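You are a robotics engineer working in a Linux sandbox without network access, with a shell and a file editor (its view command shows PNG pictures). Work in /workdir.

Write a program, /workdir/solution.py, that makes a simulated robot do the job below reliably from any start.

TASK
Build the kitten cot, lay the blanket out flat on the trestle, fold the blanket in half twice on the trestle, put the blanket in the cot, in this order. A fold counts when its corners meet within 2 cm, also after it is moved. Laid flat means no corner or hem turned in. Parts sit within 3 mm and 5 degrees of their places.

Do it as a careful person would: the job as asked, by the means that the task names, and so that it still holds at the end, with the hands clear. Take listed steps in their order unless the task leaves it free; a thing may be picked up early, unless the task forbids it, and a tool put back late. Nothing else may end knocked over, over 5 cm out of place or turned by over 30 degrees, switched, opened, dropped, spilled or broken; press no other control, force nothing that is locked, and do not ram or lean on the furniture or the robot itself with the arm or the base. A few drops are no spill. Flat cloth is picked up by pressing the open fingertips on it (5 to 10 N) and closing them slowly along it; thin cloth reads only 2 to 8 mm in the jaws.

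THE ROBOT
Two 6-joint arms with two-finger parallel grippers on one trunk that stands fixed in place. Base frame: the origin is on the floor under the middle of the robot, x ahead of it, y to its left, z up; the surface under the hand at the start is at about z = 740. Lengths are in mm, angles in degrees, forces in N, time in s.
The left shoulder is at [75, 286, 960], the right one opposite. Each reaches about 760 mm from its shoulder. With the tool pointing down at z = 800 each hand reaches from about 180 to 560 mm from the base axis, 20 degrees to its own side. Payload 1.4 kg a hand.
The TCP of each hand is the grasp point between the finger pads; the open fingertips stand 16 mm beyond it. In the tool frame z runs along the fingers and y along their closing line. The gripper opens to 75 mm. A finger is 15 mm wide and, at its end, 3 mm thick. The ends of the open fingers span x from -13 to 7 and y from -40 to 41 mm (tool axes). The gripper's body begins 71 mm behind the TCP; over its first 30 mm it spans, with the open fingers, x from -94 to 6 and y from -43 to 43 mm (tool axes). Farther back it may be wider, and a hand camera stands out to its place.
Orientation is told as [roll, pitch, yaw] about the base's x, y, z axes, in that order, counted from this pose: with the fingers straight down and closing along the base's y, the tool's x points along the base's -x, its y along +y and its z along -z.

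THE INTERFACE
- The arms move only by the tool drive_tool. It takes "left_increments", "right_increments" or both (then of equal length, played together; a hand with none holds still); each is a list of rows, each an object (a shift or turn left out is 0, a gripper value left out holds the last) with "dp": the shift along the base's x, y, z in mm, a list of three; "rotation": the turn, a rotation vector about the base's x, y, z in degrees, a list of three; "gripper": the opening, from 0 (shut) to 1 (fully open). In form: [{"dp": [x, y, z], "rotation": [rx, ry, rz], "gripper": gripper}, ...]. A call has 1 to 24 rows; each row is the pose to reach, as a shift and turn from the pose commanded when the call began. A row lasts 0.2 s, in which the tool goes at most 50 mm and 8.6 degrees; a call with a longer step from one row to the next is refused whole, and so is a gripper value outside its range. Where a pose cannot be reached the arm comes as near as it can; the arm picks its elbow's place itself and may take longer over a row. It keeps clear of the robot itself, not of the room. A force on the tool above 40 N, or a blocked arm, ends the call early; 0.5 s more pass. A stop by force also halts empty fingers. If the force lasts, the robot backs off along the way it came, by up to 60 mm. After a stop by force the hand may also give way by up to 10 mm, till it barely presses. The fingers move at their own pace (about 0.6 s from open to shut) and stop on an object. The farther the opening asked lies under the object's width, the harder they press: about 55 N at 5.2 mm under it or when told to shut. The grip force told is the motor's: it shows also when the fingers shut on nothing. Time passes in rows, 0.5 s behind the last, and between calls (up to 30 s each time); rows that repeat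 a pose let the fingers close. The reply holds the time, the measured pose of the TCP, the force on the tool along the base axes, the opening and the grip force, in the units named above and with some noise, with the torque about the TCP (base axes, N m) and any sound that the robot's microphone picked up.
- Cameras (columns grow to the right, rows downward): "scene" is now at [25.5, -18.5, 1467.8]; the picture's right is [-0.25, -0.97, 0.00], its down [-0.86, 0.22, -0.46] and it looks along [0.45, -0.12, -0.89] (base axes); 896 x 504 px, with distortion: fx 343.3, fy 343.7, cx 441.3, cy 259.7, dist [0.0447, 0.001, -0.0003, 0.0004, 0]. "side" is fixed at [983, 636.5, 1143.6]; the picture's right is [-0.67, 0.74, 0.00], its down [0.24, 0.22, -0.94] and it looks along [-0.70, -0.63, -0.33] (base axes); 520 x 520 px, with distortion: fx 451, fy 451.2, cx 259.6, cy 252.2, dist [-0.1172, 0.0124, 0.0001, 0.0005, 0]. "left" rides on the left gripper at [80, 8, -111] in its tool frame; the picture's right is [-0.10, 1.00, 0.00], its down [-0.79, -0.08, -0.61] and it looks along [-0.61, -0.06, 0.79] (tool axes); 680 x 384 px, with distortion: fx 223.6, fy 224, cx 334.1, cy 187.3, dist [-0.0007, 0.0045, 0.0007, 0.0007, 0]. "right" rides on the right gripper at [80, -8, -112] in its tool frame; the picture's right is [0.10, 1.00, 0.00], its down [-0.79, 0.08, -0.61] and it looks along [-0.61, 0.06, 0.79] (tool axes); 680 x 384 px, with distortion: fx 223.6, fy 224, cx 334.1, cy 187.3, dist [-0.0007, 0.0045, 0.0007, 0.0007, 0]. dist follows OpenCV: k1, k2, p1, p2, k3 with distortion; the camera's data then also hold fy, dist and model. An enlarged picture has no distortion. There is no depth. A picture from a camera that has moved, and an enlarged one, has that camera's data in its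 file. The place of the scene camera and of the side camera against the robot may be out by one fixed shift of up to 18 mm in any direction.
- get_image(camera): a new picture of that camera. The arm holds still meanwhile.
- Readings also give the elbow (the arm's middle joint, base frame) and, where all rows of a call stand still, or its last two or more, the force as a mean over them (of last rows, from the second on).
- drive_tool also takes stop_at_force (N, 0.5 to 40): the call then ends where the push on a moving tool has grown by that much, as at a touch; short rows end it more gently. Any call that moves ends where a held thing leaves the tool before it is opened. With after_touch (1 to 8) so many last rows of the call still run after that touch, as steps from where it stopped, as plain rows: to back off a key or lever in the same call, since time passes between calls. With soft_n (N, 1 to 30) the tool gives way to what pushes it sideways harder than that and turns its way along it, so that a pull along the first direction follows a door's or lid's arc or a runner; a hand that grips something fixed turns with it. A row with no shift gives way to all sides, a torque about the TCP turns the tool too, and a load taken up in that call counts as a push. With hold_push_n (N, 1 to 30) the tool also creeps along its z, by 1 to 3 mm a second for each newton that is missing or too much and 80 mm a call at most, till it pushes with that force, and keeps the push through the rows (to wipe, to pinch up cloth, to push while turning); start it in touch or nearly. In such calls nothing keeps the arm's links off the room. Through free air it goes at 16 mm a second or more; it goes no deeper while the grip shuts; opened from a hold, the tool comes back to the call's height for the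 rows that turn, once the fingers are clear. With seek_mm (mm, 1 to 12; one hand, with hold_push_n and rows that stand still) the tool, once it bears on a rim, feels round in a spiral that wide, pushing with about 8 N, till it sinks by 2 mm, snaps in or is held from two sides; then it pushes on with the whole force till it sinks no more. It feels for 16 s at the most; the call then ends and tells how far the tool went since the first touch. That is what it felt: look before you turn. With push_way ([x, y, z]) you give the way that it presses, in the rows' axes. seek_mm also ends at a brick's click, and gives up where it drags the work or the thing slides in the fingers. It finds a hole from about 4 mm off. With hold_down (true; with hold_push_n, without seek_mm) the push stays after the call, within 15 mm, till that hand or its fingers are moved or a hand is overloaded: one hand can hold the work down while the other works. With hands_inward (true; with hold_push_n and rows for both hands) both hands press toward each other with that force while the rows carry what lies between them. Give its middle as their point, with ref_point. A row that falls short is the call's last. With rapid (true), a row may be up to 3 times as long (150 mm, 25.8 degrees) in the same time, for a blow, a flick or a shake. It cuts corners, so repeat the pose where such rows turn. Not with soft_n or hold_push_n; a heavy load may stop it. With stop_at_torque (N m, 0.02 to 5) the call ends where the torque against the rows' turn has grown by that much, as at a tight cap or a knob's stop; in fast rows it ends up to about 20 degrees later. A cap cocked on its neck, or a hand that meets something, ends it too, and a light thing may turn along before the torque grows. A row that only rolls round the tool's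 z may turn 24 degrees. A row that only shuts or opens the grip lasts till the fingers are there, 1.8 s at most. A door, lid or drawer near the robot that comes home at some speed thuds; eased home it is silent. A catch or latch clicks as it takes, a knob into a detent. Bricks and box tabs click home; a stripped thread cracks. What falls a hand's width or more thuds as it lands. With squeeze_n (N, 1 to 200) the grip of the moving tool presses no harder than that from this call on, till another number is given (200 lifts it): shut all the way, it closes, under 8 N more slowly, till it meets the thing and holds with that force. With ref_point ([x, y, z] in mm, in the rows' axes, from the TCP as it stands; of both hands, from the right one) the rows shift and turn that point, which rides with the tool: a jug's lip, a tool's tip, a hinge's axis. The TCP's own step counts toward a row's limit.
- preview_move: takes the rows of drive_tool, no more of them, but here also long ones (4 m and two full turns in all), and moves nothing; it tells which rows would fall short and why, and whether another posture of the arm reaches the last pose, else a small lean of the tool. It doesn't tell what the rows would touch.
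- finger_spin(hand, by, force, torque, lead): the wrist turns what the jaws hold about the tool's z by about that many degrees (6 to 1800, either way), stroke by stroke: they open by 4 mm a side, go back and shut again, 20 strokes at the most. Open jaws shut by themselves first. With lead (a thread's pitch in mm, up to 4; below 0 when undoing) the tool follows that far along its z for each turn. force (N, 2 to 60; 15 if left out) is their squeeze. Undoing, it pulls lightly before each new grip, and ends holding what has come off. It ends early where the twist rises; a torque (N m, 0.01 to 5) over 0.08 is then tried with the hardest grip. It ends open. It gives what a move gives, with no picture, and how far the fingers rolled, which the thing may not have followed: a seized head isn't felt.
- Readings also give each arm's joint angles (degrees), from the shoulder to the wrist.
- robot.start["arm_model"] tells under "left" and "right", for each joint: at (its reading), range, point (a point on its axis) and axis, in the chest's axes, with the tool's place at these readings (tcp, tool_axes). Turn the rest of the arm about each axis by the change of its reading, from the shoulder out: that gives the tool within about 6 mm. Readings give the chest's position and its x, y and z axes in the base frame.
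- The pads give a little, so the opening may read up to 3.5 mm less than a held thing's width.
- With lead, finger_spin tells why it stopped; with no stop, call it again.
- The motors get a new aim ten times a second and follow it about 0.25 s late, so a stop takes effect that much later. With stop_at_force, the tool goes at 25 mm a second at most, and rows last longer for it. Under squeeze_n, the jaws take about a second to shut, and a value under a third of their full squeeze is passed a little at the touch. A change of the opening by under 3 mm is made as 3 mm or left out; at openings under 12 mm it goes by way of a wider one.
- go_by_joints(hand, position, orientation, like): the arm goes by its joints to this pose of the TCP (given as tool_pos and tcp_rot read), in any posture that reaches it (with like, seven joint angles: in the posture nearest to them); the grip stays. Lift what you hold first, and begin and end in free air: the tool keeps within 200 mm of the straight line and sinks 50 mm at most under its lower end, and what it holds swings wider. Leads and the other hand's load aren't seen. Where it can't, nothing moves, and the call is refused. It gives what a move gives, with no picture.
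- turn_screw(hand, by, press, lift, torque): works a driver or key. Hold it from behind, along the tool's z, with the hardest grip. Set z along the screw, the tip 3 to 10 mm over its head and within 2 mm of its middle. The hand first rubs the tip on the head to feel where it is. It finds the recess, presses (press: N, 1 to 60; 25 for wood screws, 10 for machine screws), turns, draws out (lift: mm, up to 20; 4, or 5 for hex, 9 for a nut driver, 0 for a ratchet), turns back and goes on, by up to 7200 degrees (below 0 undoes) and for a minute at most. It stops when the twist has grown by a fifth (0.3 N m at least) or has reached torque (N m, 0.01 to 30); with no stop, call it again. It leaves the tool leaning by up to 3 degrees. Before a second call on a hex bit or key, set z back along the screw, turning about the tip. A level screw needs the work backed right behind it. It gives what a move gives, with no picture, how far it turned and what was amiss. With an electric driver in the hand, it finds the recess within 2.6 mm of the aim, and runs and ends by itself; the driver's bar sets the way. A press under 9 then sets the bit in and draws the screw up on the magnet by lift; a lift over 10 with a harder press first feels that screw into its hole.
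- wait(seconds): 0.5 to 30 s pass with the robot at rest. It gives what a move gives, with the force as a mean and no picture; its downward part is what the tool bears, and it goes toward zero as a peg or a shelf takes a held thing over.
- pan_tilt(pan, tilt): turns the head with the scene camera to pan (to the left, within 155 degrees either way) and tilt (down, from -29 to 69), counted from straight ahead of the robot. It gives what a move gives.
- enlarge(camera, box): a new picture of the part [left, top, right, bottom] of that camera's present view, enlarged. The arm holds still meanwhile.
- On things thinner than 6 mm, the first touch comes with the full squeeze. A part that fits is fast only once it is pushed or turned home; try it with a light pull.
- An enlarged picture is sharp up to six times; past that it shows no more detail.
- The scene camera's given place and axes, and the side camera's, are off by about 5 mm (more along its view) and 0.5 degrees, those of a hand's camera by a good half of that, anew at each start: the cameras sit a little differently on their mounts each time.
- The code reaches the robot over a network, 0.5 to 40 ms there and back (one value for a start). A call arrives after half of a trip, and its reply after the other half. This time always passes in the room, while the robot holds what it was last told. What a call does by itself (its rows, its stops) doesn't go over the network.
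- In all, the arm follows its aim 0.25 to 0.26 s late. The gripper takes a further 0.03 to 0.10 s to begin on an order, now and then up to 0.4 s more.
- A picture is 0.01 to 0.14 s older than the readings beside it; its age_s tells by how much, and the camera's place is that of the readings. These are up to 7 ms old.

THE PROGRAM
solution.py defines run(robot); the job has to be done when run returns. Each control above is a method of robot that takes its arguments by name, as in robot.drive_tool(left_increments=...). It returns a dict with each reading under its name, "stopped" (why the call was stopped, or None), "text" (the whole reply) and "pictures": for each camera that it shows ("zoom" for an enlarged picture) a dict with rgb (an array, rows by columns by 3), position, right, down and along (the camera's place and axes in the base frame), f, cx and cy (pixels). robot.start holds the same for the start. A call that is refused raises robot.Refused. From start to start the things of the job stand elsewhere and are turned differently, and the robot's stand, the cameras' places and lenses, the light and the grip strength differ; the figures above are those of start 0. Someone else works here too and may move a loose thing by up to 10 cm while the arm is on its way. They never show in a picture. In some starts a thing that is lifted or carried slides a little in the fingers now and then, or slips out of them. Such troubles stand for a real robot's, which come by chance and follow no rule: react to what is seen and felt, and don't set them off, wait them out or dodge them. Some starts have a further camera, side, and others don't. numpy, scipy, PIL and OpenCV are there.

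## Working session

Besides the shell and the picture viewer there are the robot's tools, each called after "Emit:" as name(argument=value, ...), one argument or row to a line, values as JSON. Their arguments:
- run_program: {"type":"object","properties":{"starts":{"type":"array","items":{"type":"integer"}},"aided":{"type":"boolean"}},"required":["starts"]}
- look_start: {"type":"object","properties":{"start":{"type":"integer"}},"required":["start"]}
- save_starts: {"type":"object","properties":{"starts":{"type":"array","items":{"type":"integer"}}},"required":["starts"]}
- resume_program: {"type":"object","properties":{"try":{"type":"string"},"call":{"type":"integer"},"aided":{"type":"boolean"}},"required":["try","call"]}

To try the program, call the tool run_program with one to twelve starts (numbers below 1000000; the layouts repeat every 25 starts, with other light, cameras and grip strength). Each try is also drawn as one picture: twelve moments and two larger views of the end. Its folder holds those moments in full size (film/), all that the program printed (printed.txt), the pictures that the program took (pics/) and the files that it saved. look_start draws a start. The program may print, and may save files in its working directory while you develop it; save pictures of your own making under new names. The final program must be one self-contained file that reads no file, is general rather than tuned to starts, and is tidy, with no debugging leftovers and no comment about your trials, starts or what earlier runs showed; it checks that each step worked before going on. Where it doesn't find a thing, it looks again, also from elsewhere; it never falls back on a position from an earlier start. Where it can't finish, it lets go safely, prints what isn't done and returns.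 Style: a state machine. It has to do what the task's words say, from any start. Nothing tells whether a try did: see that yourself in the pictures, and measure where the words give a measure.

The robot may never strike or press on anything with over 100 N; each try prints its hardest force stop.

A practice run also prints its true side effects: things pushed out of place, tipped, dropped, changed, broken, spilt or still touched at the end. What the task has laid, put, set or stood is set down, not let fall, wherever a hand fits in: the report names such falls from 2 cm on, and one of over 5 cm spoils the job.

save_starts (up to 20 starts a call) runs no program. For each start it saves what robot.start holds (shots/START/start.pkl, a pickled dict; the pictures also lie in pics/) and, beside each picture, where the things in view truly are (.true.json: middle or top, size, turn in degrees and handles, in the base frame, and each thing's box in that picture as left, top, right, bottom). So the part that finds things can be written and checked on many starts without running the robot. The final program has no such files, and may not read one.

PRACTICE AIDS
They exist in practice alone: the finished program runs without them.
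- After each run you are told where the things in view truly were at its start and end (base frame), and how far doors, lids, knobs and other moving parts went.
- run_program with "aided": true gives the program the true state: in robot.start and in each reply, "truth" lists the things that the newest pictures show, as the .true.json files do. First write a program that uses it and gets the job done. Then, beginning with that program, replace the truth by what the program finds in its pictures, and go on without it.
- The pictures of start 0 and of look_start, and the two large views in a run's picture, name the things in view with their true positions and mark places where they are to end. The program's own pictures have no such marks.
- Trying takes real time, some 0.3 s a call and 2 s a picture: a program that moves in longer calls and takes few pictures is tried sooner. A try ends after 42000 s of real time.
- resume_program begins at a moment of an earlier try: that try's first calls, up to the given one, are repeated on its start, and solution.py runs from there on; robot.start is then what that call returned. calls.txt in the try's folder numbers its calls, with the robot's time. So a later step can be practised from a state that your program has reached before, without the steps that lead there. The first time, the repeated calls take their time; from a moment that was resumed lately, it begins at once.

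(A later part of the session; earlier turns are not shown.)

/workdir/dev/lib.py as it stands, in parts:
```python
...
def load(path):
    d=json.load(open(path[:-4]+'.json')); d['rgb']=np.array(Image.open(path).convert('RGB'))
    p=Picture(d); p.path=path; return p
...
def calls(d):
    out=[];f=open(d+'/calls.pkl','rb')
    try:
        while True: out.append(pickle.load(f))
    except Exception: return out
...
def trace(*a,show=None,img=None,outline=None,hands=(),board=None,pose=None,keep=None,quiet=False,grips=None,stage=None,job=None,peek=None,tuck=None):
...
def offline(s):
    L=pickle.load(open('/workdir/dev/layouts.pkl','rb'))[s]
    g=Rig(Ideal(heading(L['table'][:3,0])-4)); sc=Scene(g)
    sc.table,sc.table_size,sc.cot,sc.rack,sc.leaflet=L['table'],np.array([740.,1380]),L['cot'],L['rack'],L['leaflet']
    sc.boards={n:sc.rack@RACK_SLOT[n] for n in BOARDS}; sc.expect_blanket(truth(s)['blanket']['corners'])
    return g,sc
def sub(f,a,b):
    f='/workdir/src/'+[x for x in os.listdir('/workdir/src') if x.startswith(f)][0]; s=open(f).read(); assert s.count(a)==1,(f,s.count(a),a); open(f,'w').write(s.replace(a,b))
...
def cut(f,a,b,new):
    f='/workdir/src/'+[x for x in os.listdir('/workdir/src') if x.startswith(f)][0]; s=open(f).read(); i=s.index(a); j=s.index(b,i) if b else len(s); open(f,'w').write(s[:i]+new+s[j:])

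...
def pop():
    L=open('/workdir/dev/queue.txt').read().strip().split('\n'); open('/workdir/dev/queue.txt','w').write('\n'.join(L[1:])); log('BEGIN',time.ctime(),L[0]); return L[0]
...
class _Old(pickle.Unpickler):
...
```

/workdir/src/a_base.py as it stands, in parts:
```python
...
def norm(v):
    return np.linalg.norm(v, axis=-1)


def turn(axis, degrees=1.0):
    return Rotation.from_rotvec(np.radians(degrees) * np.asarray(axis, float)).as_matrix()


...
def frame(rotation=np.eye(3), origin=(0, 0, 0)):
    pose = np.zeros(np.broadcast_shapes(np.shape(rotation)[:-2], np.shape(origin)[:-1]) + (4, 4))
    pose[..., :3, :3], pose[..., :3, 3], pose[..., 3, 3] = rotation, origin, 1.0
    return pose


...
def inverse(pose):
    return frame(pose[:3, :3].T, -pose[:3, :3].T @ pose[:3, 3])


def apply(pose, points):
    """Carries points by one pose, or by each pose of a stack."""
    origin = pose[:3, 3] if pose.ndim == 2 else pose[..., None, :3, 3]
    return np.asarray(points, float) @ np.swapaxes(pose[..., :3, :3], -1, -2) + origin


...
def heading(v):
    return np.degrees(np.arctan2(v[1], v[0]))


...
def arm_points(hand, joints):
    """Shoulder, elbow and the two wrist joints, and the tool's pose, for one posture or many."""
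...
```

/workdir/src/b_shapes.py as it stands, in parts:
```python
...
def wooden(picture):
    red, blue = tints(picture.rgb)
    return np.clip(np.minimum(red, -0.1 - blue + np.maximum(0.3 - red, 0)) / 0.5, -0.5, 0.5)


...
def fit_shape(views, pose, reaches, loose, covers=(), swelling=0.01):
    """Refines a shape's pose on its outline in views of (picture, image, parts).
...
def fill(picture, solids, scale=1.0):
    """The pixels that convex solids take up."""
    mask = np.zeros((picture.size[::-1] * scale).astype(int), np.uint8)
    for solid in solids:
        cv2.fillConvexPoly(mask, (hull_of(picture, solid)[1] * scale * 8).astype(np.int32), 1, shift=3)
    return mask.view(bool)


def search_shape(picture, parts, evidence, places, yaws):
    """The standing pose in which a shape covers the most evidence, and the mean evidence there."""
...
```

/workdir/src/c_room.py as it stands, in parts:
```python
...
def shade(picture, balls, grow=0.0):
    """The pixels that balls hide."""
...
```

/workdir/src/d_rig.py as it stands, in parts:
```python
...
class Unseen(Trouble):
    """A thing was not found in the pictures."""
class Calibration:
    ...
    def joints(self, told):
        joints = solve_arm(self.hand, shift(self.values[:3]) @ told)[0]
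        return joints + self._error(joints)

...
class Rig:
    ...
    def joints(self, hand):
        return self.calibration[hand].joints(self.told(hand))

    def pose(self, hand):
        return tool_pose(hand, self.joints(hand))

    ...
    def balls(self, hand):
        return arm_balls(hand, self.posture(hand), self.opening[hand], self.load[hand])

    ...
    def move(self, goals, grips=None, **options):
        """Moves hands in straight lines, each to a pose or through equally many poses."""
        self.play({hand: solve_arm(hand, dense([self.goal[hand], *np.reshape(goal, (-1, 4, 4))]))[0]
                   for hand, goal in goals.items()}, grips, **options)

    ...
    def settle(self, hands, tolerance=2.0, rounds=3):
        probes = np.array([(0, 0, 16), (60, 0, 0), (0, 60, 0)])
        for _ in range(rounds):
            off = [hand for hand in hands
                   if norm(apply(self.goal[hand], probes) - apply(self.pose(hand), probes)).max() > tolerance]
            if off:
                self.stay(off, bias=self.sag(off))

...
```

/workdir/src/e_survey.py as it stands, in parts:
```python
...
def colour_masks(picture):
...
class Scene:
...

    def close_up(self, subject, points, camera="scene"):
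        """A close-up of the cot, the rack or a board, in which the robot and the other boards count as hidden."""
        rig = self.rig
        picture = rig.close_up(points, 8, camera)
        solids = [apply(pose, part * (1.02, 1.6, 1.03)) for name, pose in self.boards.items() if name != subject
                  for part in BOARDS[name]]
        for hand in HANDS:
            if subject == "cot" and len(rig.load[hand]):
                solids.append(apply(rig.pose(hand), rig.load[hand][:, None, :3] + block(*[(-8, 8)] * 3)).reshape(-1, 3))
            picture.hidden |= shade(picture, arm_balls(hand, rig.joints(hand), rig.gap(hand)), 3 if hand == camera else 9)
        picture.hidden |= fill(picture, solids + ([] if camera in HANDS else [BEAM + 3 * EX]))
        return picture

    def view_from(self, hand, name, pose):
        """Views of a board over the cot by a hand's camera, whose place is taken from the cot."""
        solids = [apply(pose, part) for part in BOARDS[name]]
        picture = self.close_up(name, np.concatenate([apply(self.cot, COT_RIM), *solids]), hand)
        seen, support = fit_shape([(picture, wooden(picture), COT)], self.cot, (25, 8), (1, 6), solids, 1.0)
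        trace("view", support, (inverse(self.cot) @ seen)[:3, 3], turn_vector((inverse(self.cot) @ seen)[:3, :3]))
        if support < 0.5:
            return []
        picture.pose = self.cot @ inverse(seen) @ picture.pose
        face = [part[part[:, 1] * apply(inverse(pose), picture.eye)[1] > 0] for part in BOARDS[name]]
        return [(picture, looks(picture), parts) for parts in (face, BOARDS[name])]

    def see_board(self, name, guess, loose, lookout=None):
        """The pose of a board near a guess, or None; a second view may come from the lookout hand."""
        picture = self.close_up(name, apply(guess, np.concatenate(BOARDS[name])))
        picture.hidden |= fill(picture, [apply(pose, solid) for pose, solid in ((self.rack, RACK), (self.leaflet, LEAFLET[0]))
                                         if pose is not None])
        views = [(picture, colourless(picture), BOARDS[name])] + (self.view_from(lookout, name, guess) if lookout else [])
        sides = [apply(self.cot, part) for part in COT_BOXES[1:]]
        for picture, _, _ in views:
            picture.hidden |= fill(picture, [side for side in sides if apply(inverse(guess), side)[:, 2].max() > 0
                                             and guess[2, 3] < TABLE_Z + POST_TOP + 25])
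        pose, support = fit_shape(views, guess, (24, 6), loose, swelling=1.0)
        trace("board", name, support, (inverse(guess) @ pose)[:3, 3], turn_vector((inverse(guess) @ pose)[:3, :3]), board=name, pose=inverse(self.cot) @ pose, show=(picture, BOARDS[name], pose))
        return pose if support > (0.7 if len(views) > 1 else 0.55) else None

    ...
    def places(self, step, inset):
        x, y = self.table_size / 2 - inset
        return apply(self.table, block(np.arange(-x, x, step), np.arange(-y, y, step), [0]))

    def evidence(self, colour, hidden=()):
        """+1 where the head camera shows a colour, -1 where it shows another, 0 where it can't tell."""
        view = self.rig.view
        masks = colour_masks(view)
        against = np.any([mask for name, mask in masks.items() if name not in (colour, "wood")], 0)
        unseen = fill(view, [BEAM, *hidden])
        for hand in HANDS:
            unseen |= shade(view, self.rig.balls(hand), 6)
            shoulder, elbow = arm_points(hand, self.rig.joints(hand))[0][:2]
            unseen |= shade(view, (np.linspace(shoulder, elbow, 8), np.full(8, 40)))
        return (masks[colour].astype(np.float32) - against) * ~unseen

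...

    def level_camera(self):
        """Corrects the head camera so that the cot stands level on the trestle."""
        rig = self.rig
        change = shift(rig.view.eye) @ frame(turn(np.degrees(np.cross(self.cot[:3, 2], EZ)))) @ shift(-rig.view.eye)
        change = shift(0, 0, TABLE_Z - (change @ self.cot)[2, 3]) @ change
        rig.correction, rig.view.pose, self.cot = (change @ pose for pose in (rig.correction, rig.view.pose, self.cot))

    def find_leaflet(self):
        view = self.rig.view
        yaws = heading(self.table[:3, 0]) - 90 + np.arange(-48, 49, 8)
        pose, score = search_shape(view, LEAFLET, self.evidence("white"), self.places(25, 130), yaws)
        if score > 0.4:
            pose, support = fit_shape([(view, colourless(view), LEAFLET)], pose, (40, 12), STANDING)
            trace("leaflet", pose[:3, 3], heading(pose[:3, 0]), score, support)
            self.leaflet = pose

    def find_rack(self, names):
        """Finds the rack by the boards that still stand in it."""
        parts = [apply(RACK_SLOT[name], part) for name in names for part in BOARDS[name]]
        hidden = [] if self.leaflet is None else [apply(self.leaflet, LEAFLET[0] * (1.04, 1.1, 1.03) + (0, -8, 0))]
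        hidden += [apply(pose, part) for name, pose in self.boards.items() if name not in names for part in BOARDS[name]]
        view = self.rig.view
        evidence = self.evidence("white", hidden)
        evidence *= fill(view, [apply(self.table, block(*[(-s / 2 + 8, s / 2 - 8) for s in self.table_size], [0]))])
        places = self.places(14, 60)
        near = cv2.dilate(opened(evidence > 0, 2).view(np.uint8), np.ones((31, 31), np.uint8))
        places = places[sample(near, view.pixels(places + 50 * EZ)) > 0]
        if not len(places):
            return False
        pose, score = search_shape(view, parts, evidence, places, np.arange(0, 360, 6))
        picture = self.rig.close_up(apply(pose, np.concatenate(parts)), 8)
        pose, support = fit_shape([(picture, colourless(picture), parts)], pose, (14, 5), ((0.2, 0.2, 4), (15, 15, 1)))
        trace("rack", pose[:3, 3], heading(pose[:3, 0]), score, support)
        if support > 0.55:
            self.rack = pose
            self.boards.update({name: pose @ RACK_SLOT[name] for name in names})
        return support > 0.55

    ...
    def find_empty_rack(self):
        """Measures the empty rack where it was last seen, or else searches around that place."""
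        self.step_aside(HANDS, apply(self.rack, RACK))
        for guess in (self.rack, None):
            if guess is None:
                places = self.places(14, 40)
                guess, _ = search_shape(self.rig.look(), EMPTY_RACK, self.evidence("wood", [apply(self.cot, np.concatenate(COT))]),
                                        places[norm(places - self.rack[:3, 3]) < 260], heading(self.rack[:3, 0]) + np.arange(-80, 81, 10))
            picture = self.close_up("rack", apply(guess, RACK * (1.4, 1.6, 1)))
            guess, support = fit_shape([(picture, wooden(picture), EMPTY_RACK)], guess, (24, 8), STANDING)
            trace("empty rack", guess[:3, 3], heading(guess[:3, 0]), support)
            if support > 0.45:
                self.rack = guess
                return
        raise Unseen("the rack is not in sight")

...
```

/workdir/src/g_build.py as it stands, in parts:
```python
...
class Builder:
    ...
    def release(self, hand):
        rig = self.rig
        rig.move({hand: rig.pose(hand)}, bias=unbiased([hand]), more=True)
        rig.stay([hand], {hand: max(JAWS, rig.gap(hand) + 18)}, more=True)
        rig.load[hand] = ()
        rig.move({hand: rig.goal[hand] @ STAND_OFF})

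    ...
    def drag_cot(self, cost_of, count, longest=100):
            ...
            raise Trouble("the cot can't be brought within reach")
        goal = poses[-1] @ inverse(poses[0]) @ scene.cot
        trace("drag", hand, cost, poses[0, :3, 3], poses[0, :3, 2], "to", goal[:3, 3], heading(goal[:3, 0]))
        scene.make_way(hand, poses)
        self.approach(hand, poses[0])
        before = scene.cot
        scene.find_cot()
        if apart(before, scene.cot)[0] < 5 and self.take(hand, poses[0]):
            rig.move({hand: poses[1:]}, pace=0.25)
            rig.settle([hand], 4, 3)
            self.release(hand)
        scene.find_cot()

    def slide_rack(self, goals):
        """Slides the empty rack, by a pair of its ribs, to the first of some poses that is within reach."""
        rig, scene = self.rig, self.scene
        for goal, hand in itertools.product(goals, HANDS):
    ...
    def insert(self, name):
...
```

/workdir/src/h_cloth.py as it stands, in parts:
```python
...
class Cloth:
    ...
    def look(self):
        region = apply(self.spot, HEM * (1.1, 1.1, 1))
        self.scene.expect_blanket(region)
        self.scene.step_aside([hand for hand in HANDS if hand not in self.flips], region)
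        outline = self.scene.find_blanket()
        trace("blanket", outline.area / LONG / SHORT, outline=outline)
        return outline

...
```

```bash
cd /workdir; cat >> dev/lib.py <<'E'
def shots(d):
    """call number -> (picture file, last arm reading, truth)"""
    files=sorted((f for f in glob.glob(d+'/pics/*.png') if not os.path.basename(f).startswith('000')),key=lambda f:int(os.path.basename(f).split('_')[0])); out={}; rd=None; T={}
    for c in calls(d):
        T={**T,**{o['name']:o for o in c[3].get('truth',[])}}
        if 'left_tool_pos' in c[3]: rd=c[3]
        if c[1] in('enlarge','get_image'): out[c[0]]=(files.pop(0),rd,T,c[2]['camera'])
    return out
def job_at(d,call):
    n=max(k for k in (int(re.search(r'cp(\d+)',f)[1]) for f in glob.glob(d+'/cp*.pkl')) if k<=call); return _Old(open(f'{d}/cp{n}.pkl','rb')).load()[1]
class Still:
    """hands out recorded pictures"""
    def __init__(s,S,zoom=None,scene=None): s.S,s.z,s.s=S,zoom,scene
    def _p(s,n):
        f=s.S[n][0]; d=json.load(open(f[:-4]+'.json')); d['rgb']=np.array(Image.open(f).convert('RGB')); return d
    def enlarge(s,**k): return {'pictures':{'zoom':s._p(s.z)}}
    def get_image(s,**k): return {'pictures':{'scene':s._p(s.s)}}
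E
python3 - <<'E'
import sys; sys.path.insert(0,'/workdir/dev')
from lib import *
cut('e','    def evidence(self','    def level_camera','''    def evidence(self, colour, against, hidden=()):
        """+1 where the head camera shows a colour, -1 where it shows one that speaks against it, else 0."""
        view = self.rig.view
        masks = colour_masks(view)
        unseen = fill(view, [BEAM, *hidden])
        for hand in HANDS:
            unseen |= shade(view, self.rig.balls(hand), 6)
            shoulder, elbow = arm_points(hand, self.rig.joints(hand))[0][:2]
            unseen |= shade(view, (np.linspace(shoulder, elbow, 8), np.full(8, 40)))
        return (masks[colour].astype(np.float32) - np.any([masks[name] for name in ("green", "lawn", *against)], 0)) * ~unseen

    def behind_leaflet(self):
        return [] if self.leaflet is None else [apply(self.leaflet, LEAFLET[0] * (1.04, 1.1, 1.03) + (0, -8, 0))]

    def expect_cot(self, pose):
        self.cot = pose
        self.boards.update({name: pose @ SEATS[name] for name in self.seated})

    def find_cot(self):
        """Measures the cot where it is expected, or else searches the trestle for it."""
        best = 0.5, None
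        for guess in (self.cot, None):
            if guess is None:
                guess, _ = search_shape(self.rig.look(), COT, self.evidence("wood", () if self.seated else ("white", "cloth"), self.behind_leaflet()),
                                        self.places(30, 120), np.arange(0, 180, 10))
                old = self.table[:3, 0] if self.cot is None else self.cot[:3, 1]
                guess = guess @ frame(turn(EZ, 180 * (guess[:3, 1] @ old < 0)))
            picture = self.close_up(("cot", *self.seated), apply(guess, np.concatenate(COT)))
            for reach in (30, 50):
                boards = [apply(guess @ SEATS[name], part * (1.02, 1.6, 1.03)) for name in self.seated for part in BOARDS[name]]
                guess, support = fit_shape([(picture, wooden(picture), COT)], guess, (reach, 10),
                                           (2, 20) if self.cot is None else STANDING, boards)
                trace("cot", guess[:3, 3], heading(guess[:3, 0]), support)
                best = max(best, (support, guess), key=lambda found: found[0])
                if support > 0.8:
                    return self.expect_cot(guess)
        if best[1] is None:
            raise Unseen("the cot is not in sight")
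        self.expect_cot(best[1])

''')
sub('e','''    def close_up(self, subject, points, camera="scene"):
        """A close-up of the cot, the rack or a board, in which the robot and the other boards count as hidden."""''','''    def close_up(self, subjects, points, camera="scene"):
        """A close-up of some things, in which the robot and the other boards count as hidden."""''')
sub('e','if name != subject\n','if name not in subjects\n')
sub('e','if subject == "cot" and','if "cot" in subjects and')
sub('e','self.close_up(name, np.concatenate','self.close_up([name], np.concatenate')
sub('e','self.close_up(name, apply(guess','self.close_up([name], apply(guess')
sub('e','self.close_up("rack",','self.close_up(["rack"],')
sub('e','self.evidence("white"), self','self.evidence("white", ["cloth"]), self')
sub('e','''        hidden = [] if self.leaflet is None else [apply(self.leaflet, LEAFLET[0] * (1.04, 1.1, 1.03) + (0, -8, 0))]
        hidden += [apply''','''        hidden = [apply''')
sub('e','self.evidence("white", hidden)','self.evidence("white", ["cloth"], hidden + self.behind_leaflet())')
sub('e','self.evidence("wood", [apply(self.cot','self.evidence("wood", ("white", "cloth"), [apply(self.cot')
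sub('g','''            rig.move({hand: poses[1:]}, pace=0.25)
            rig.settle([hand], 4, 3)
            self.release(hand)
''','''            try:
                rig.move({hand: poses[1:]}, pace=0.25)
                rig.settle([hand], 4, 2)
            finally:
                scene.expect_cot(scene.cot @ inverse(poses[0]) @ poses[np.argmin(norm(tip(poses) - tip(rig.pose(hand))))] @ np.eye(4) if 0 else
                                 poses[np.argmin(norm(tip(poses) - tip(rig.pose(hand))))] @ inverse(poses[0]) @ scene.cot)
            self.release(hand)
''')
sub('g','''scene.cot @ inverse(poses[0]) @ poses[np.argmin(norm(tip(poses) - tip(rig.pose(hand))))] @ np.eye(4) if 0 else
                                 ''','')
E
cat > /tmp/fc.py <<'E'
import sys; sys.path.insert(0,'/workdir/dev')
from lib import *
for s,n in ((0,306),(0,353),(4,286),(4,317),(19,255),(19,274),(2,0),(13,0)):
    d=f'runs/074_start{s}'; S=shots(d)
    if not n: n=[k for k in S if 'scene' in S[k][0] and k>330][0]+1
    j=job_at(d,n); j.rig.robot=Still(S,n,n-1); j.rig.reading=S[n][1]
    for h in HANDS: j.rig.goal[h]=j.rig.pose(h)
    print('==',s,n)
    try: j.scene.find_cot()
    except Trouble as e: print(e)
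for s,n in ((0,408),(19,311)):
    d=f'runs/074_start{s}'; S=shots(d); j=job_at(d,n); j.rig.robot=Still(S,n-1,n-1); j.rig.reading=S[n][1]
    for h in HANDS: j.rig.goal[h]=j.rig.pose(h)
    print('==',s,n,[(o.get('centre',o.get('top')),o['yaw']) for k,o in S[n][2].items() if k in('kitten cot','cot')])
    try: j.scene.find_cot()
    except Trouble as e: print(e)
E
python3 /tmp/fc.py; tail -12 runs/074_start19/log.txt | cut -c1-250; grep -B3 -A3 'force' runs/074_start19/log.txt | tail -12 | cut -c1-300
```

```text
== 0 306
cot [ 402.  -449.2  740. ] -89.93 0.03
cot [ 468.8 -405.5  740. ] -90.64 0.04
cot [ 453.4 -303.9  740. ] -125.83 0.95
== 0 353
cot [ 416.8 -466.7  740. ] -90.69 0.05
cot [ 439.9 -458.7  740. ] -82.81 0.06
cot [ 369.2 -278.9  740. ] -163.14 0.97
== 4 286
cot [ 426.9 -451.4  740. ] -92.84 0.02
cot [ 478.6 -433.3  740. ] -105.89 0.08
cot [ 464.7 -325.8  740. ] -124.63 0.98
== 4 317
cot [ 471.  -340.5  740. ] -119.52 0.04
cot [ 443.2 -365.8  740. ] -115.86 0.14
cot [ 436.9 -459.2  740. ] -155.33 0.86
== 19 255
cot [ 416.9 -668.4  740. ] -84.41 0.00
cot [ 416.9 -668.4  740. ] -84.41 0.00
cot [ 488.8 -438.1  740. ] -134.56 0.95
== 19 274
cot [ 406.1 -322.   740. ] -169.54 0.95
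== 2 343
cot [ 453.7 -563.2  740. ] -78.51 0.00
cot [ 453.7 -563.2  740. ] -78.51 0.00
cot [ 519.4 -338.1  740. ] -130.21 0.90
== 13 337
cot [ 495.2 -445.7  740. ] -87.34 0.09
cot [ 448.1 -410.7  740. ] -86.69 0.09
cot [ 444.2 -315.7  740. ] -123.88 0.92
== 0 408 [([517.0, -465.0, 768.0], -116.0), ([517.0, -465.0, 782.0], -116.0)]
cot [ 392.1 -302.3  740.1] -166.44 0.11
cot [ 394.7 -302.8  740.1] -167.19 0.08
cot [ 520.5 -459.4  740. ] -116.12 0.91
== 19 311 [([395.0, -495.0, 768.0], -113.0), ([395.0, -495.0, 782.0], -113.0)]
TROUBLE the cot is not in sight [('tidy_up', 185), ('find_cot', 254)]
checkpoint 310
[310 t=506.9 r=1512] STATE TIDY_UP 
[311 t=506.9 r=1513] cot [ 426.4 -304.5  740. ] -165.05 0.05 
[313 t=506.9 r=1516] cot [ 421.2 -762.5  740. ] -154.20 0.06 
TROUBLE the cot is not in sight [('tidy_up', 185), ('find_cot', 254)]
checkpoint 313
[313 t=506.9 r=1516] STATE TIDY_UP 
[314 t=506.9 r=1517] cot [ 426.4 -304.4  740. ] -165.09 0.05 
[316 t=506.9 r=1519] cot [ 423.4 -761.2  740. ] -154.92 0.07 
TROUBLE the cot is not in sight [('tidy_up', 185), ('find_cot', 254)]
END
[294 t=479.4 r=1383] drag right 9.06 [ 254.9 -281.5  790. ] [ 0.  -0.2 -1. ] to [ 503.2 -543.2  740. ] -110.78 
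[296 t=485.8 r=1389] cot [ 406.5 -321.1  740. ] -169.55 0.95 
[300 t=490.3 r=1415] took right 12.00 [ 1.1 -0.3  0.9] 
   # 303 drive_tool 500.5 ['stopped in row 5 (right hand): the force on the tool passed its limit at 40 N (the readings are from after the stop); the commanded pose is now the measured one']
[304 t=501.2 r=1492] stand left True (np.float64(0.4123105625617495), np.float64(0.0)) 
[305 t=501.9 r=1497] stand right True (np.float64(1.2369316876852485), np.float64(0.5174679634938546)) 
TROUBLE stopped in row 5 (right hand): the force on the tool passed its limit at 40 N (the readings are from after the stop); the commanded pose is now the me [('tidy_up', 186), ('steer_cot', 154), ('drag_cot', 186), ('settle', 177), ('stay', 164), ('move', 160), ('play', 119), ('_send', 145)]
checkpoint 306
[306 t=504.0 r=1507] STATE TIDY_UP 
[307 t=504.0 r=1508] cot [ 426.5 -304.7  740. ] -165.03 0.05 Traceback (most recent call last):
  File "/tmp/fc.py", line 15, in <module>
    try: j.scene.find_cot()
         ~~~~~~~~~~~~~~~~^^
  File "/workdir/src/e_survey.py", line 253, in find_cot
    picture = self.close_up(("cot", *self.seated), apply(guess, np.concatenate(COT)))
  File "/workdir/src/e_survey.py", line 154, in close_up
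    picture = rig.close_up(points, 8, camera)
  File "/workdir/src/d_rig.py", line 240, in close_up
    reply = self.robot.enlarge(camera=camera, box=[int(v) for v in np.r_[low, high]])
  File "/workdir/dev/lib.py", line 274, in enlarge
    def enlarge(s,**k): return {'pictures':{'zoom':s._p(s.z)}}
                                                   ~~~~^^^^^
  File "/workdir/dev/lib.py", line 273, in _p
    f=s.S[n][0]; d=json.load(open(f[:-4]+'.json')); d['rgb']=np.array(Image.open(f).convert('RGB')); return d
      ~~~^^^
KeyError: 310
```

```bash
cd /workdir; python3 - <<'E'
import sys; sys.path.insert(0,'/workdir/dev')
from lib import *
d='runs/074_start19'
for c in calls(d):
    if 299<=c[0]<=303 and c[1]=='drive_tool':
        r=c[3]; print(c[0],len(c[2]['right_increments']),c[2]['right_increments'][-1],r['right_tool_pos'],r['right_tcp_rot'],r['right_contact_force'],r['right_joint angles'],r['right_finger_gap']); print([l for l in r['text'].split('\n') if not re.match(r'(t:|left_|right_|chest|head pan)',l)])
S=shots(d); n=[k for k in S if k>305 and 'scene' in S[k][0]][0]; print(S[n][0])
E
ls runs/074_start19/film
```

```text
299 1 {'dp': [-2.263, -0.812, -0.416], 'rotation': [-0.346, 0.703, -0.228], 'gripper': 0.4533333333333333} [263.8, -286.6, 792.2] [3.3, -8.6, -85.2] [-0.7, -0.3, 3.8] [-1.8, 0.3, 0.0, 151.4, 24.0, 98.1, 82.9] 34.3
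["right joints allow a turn about the tool's z of: [30.0, -210.0]"]
300 1 {'dp': [0.0, 0.0, 0.0], 'rotation': [0.0, 0.0, 0.0], 'gripper': 0.0} [261.2, -286.6, 790.9] [2.5, -8.5, -84.8] [1.7, 0.3, 2.2] [-1.7, 0.8, 0.0, 151.3, 24.4, 98.2, 82.7] 12.0
["right joints allow a turn about the tool's z of: [30.0, -210.0]"]
301 24 {'dp': [45.698, -254.317, -0.463], 'rotation': [-1.56, -0.835, 37.63], 'gripper': 0.0} [264.6, -506.2, 789.2] [1.0, 0.1, -47.7] [-9.4, 9.0, 3.1] [-46.1, 27.8, 0.0, 116.6, 35.7, 89.0, 1.7] 12.0
["right joints allow a turn about the tool's z of: [120.0, -120.0]"]
302 14 {'dp': [89.489, -117.4, -0.214], 'rotation': [-0.562, -0.061, 21.272], 'gripper': 0.0} [287.9, -605.5, 785.6] [2.1, 16.5, -27.4] [-20.8, 12.6, 1.6] [-49.1, 60.4, 0.0, 63.6, 72.2, 94.1, -20.9] 12.1
["right joints allow a turn about the tool's z of: [140.0, -100.0]"]
303 5 {'dp': [74.829, -15.746, 45.153], 'rotation': [-4.952, -16.811, 4.922], 'gripper': 0.0} [281.5, -605.6, 790.0] [-0.2, 18.9, -27.8] [0.1, 1.1, -0.2] [-48.8, 60.6, 0.0, 63.1, 73.9, 96.8, -19.9] 12.0
["right joints allow a turn about the tool's z of: [140.0, -100.0]", 'stops so far: 1, the hardest at 40 N', 'stopped in row 5 (right hand): the force on the tool passed its limit at 40 N (the readings are from after the stop); the commanded pose is now the measured one']
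runs/074_start19/pics/342_scene.png
00_0s.png
01_37s.png
02_75s.png
03_87s.png
04_127s.png
05_170s.png
06_215s.png
07_281s.png
08_405s.png
09_437s.png
10_504s.png
11_513s.png
```

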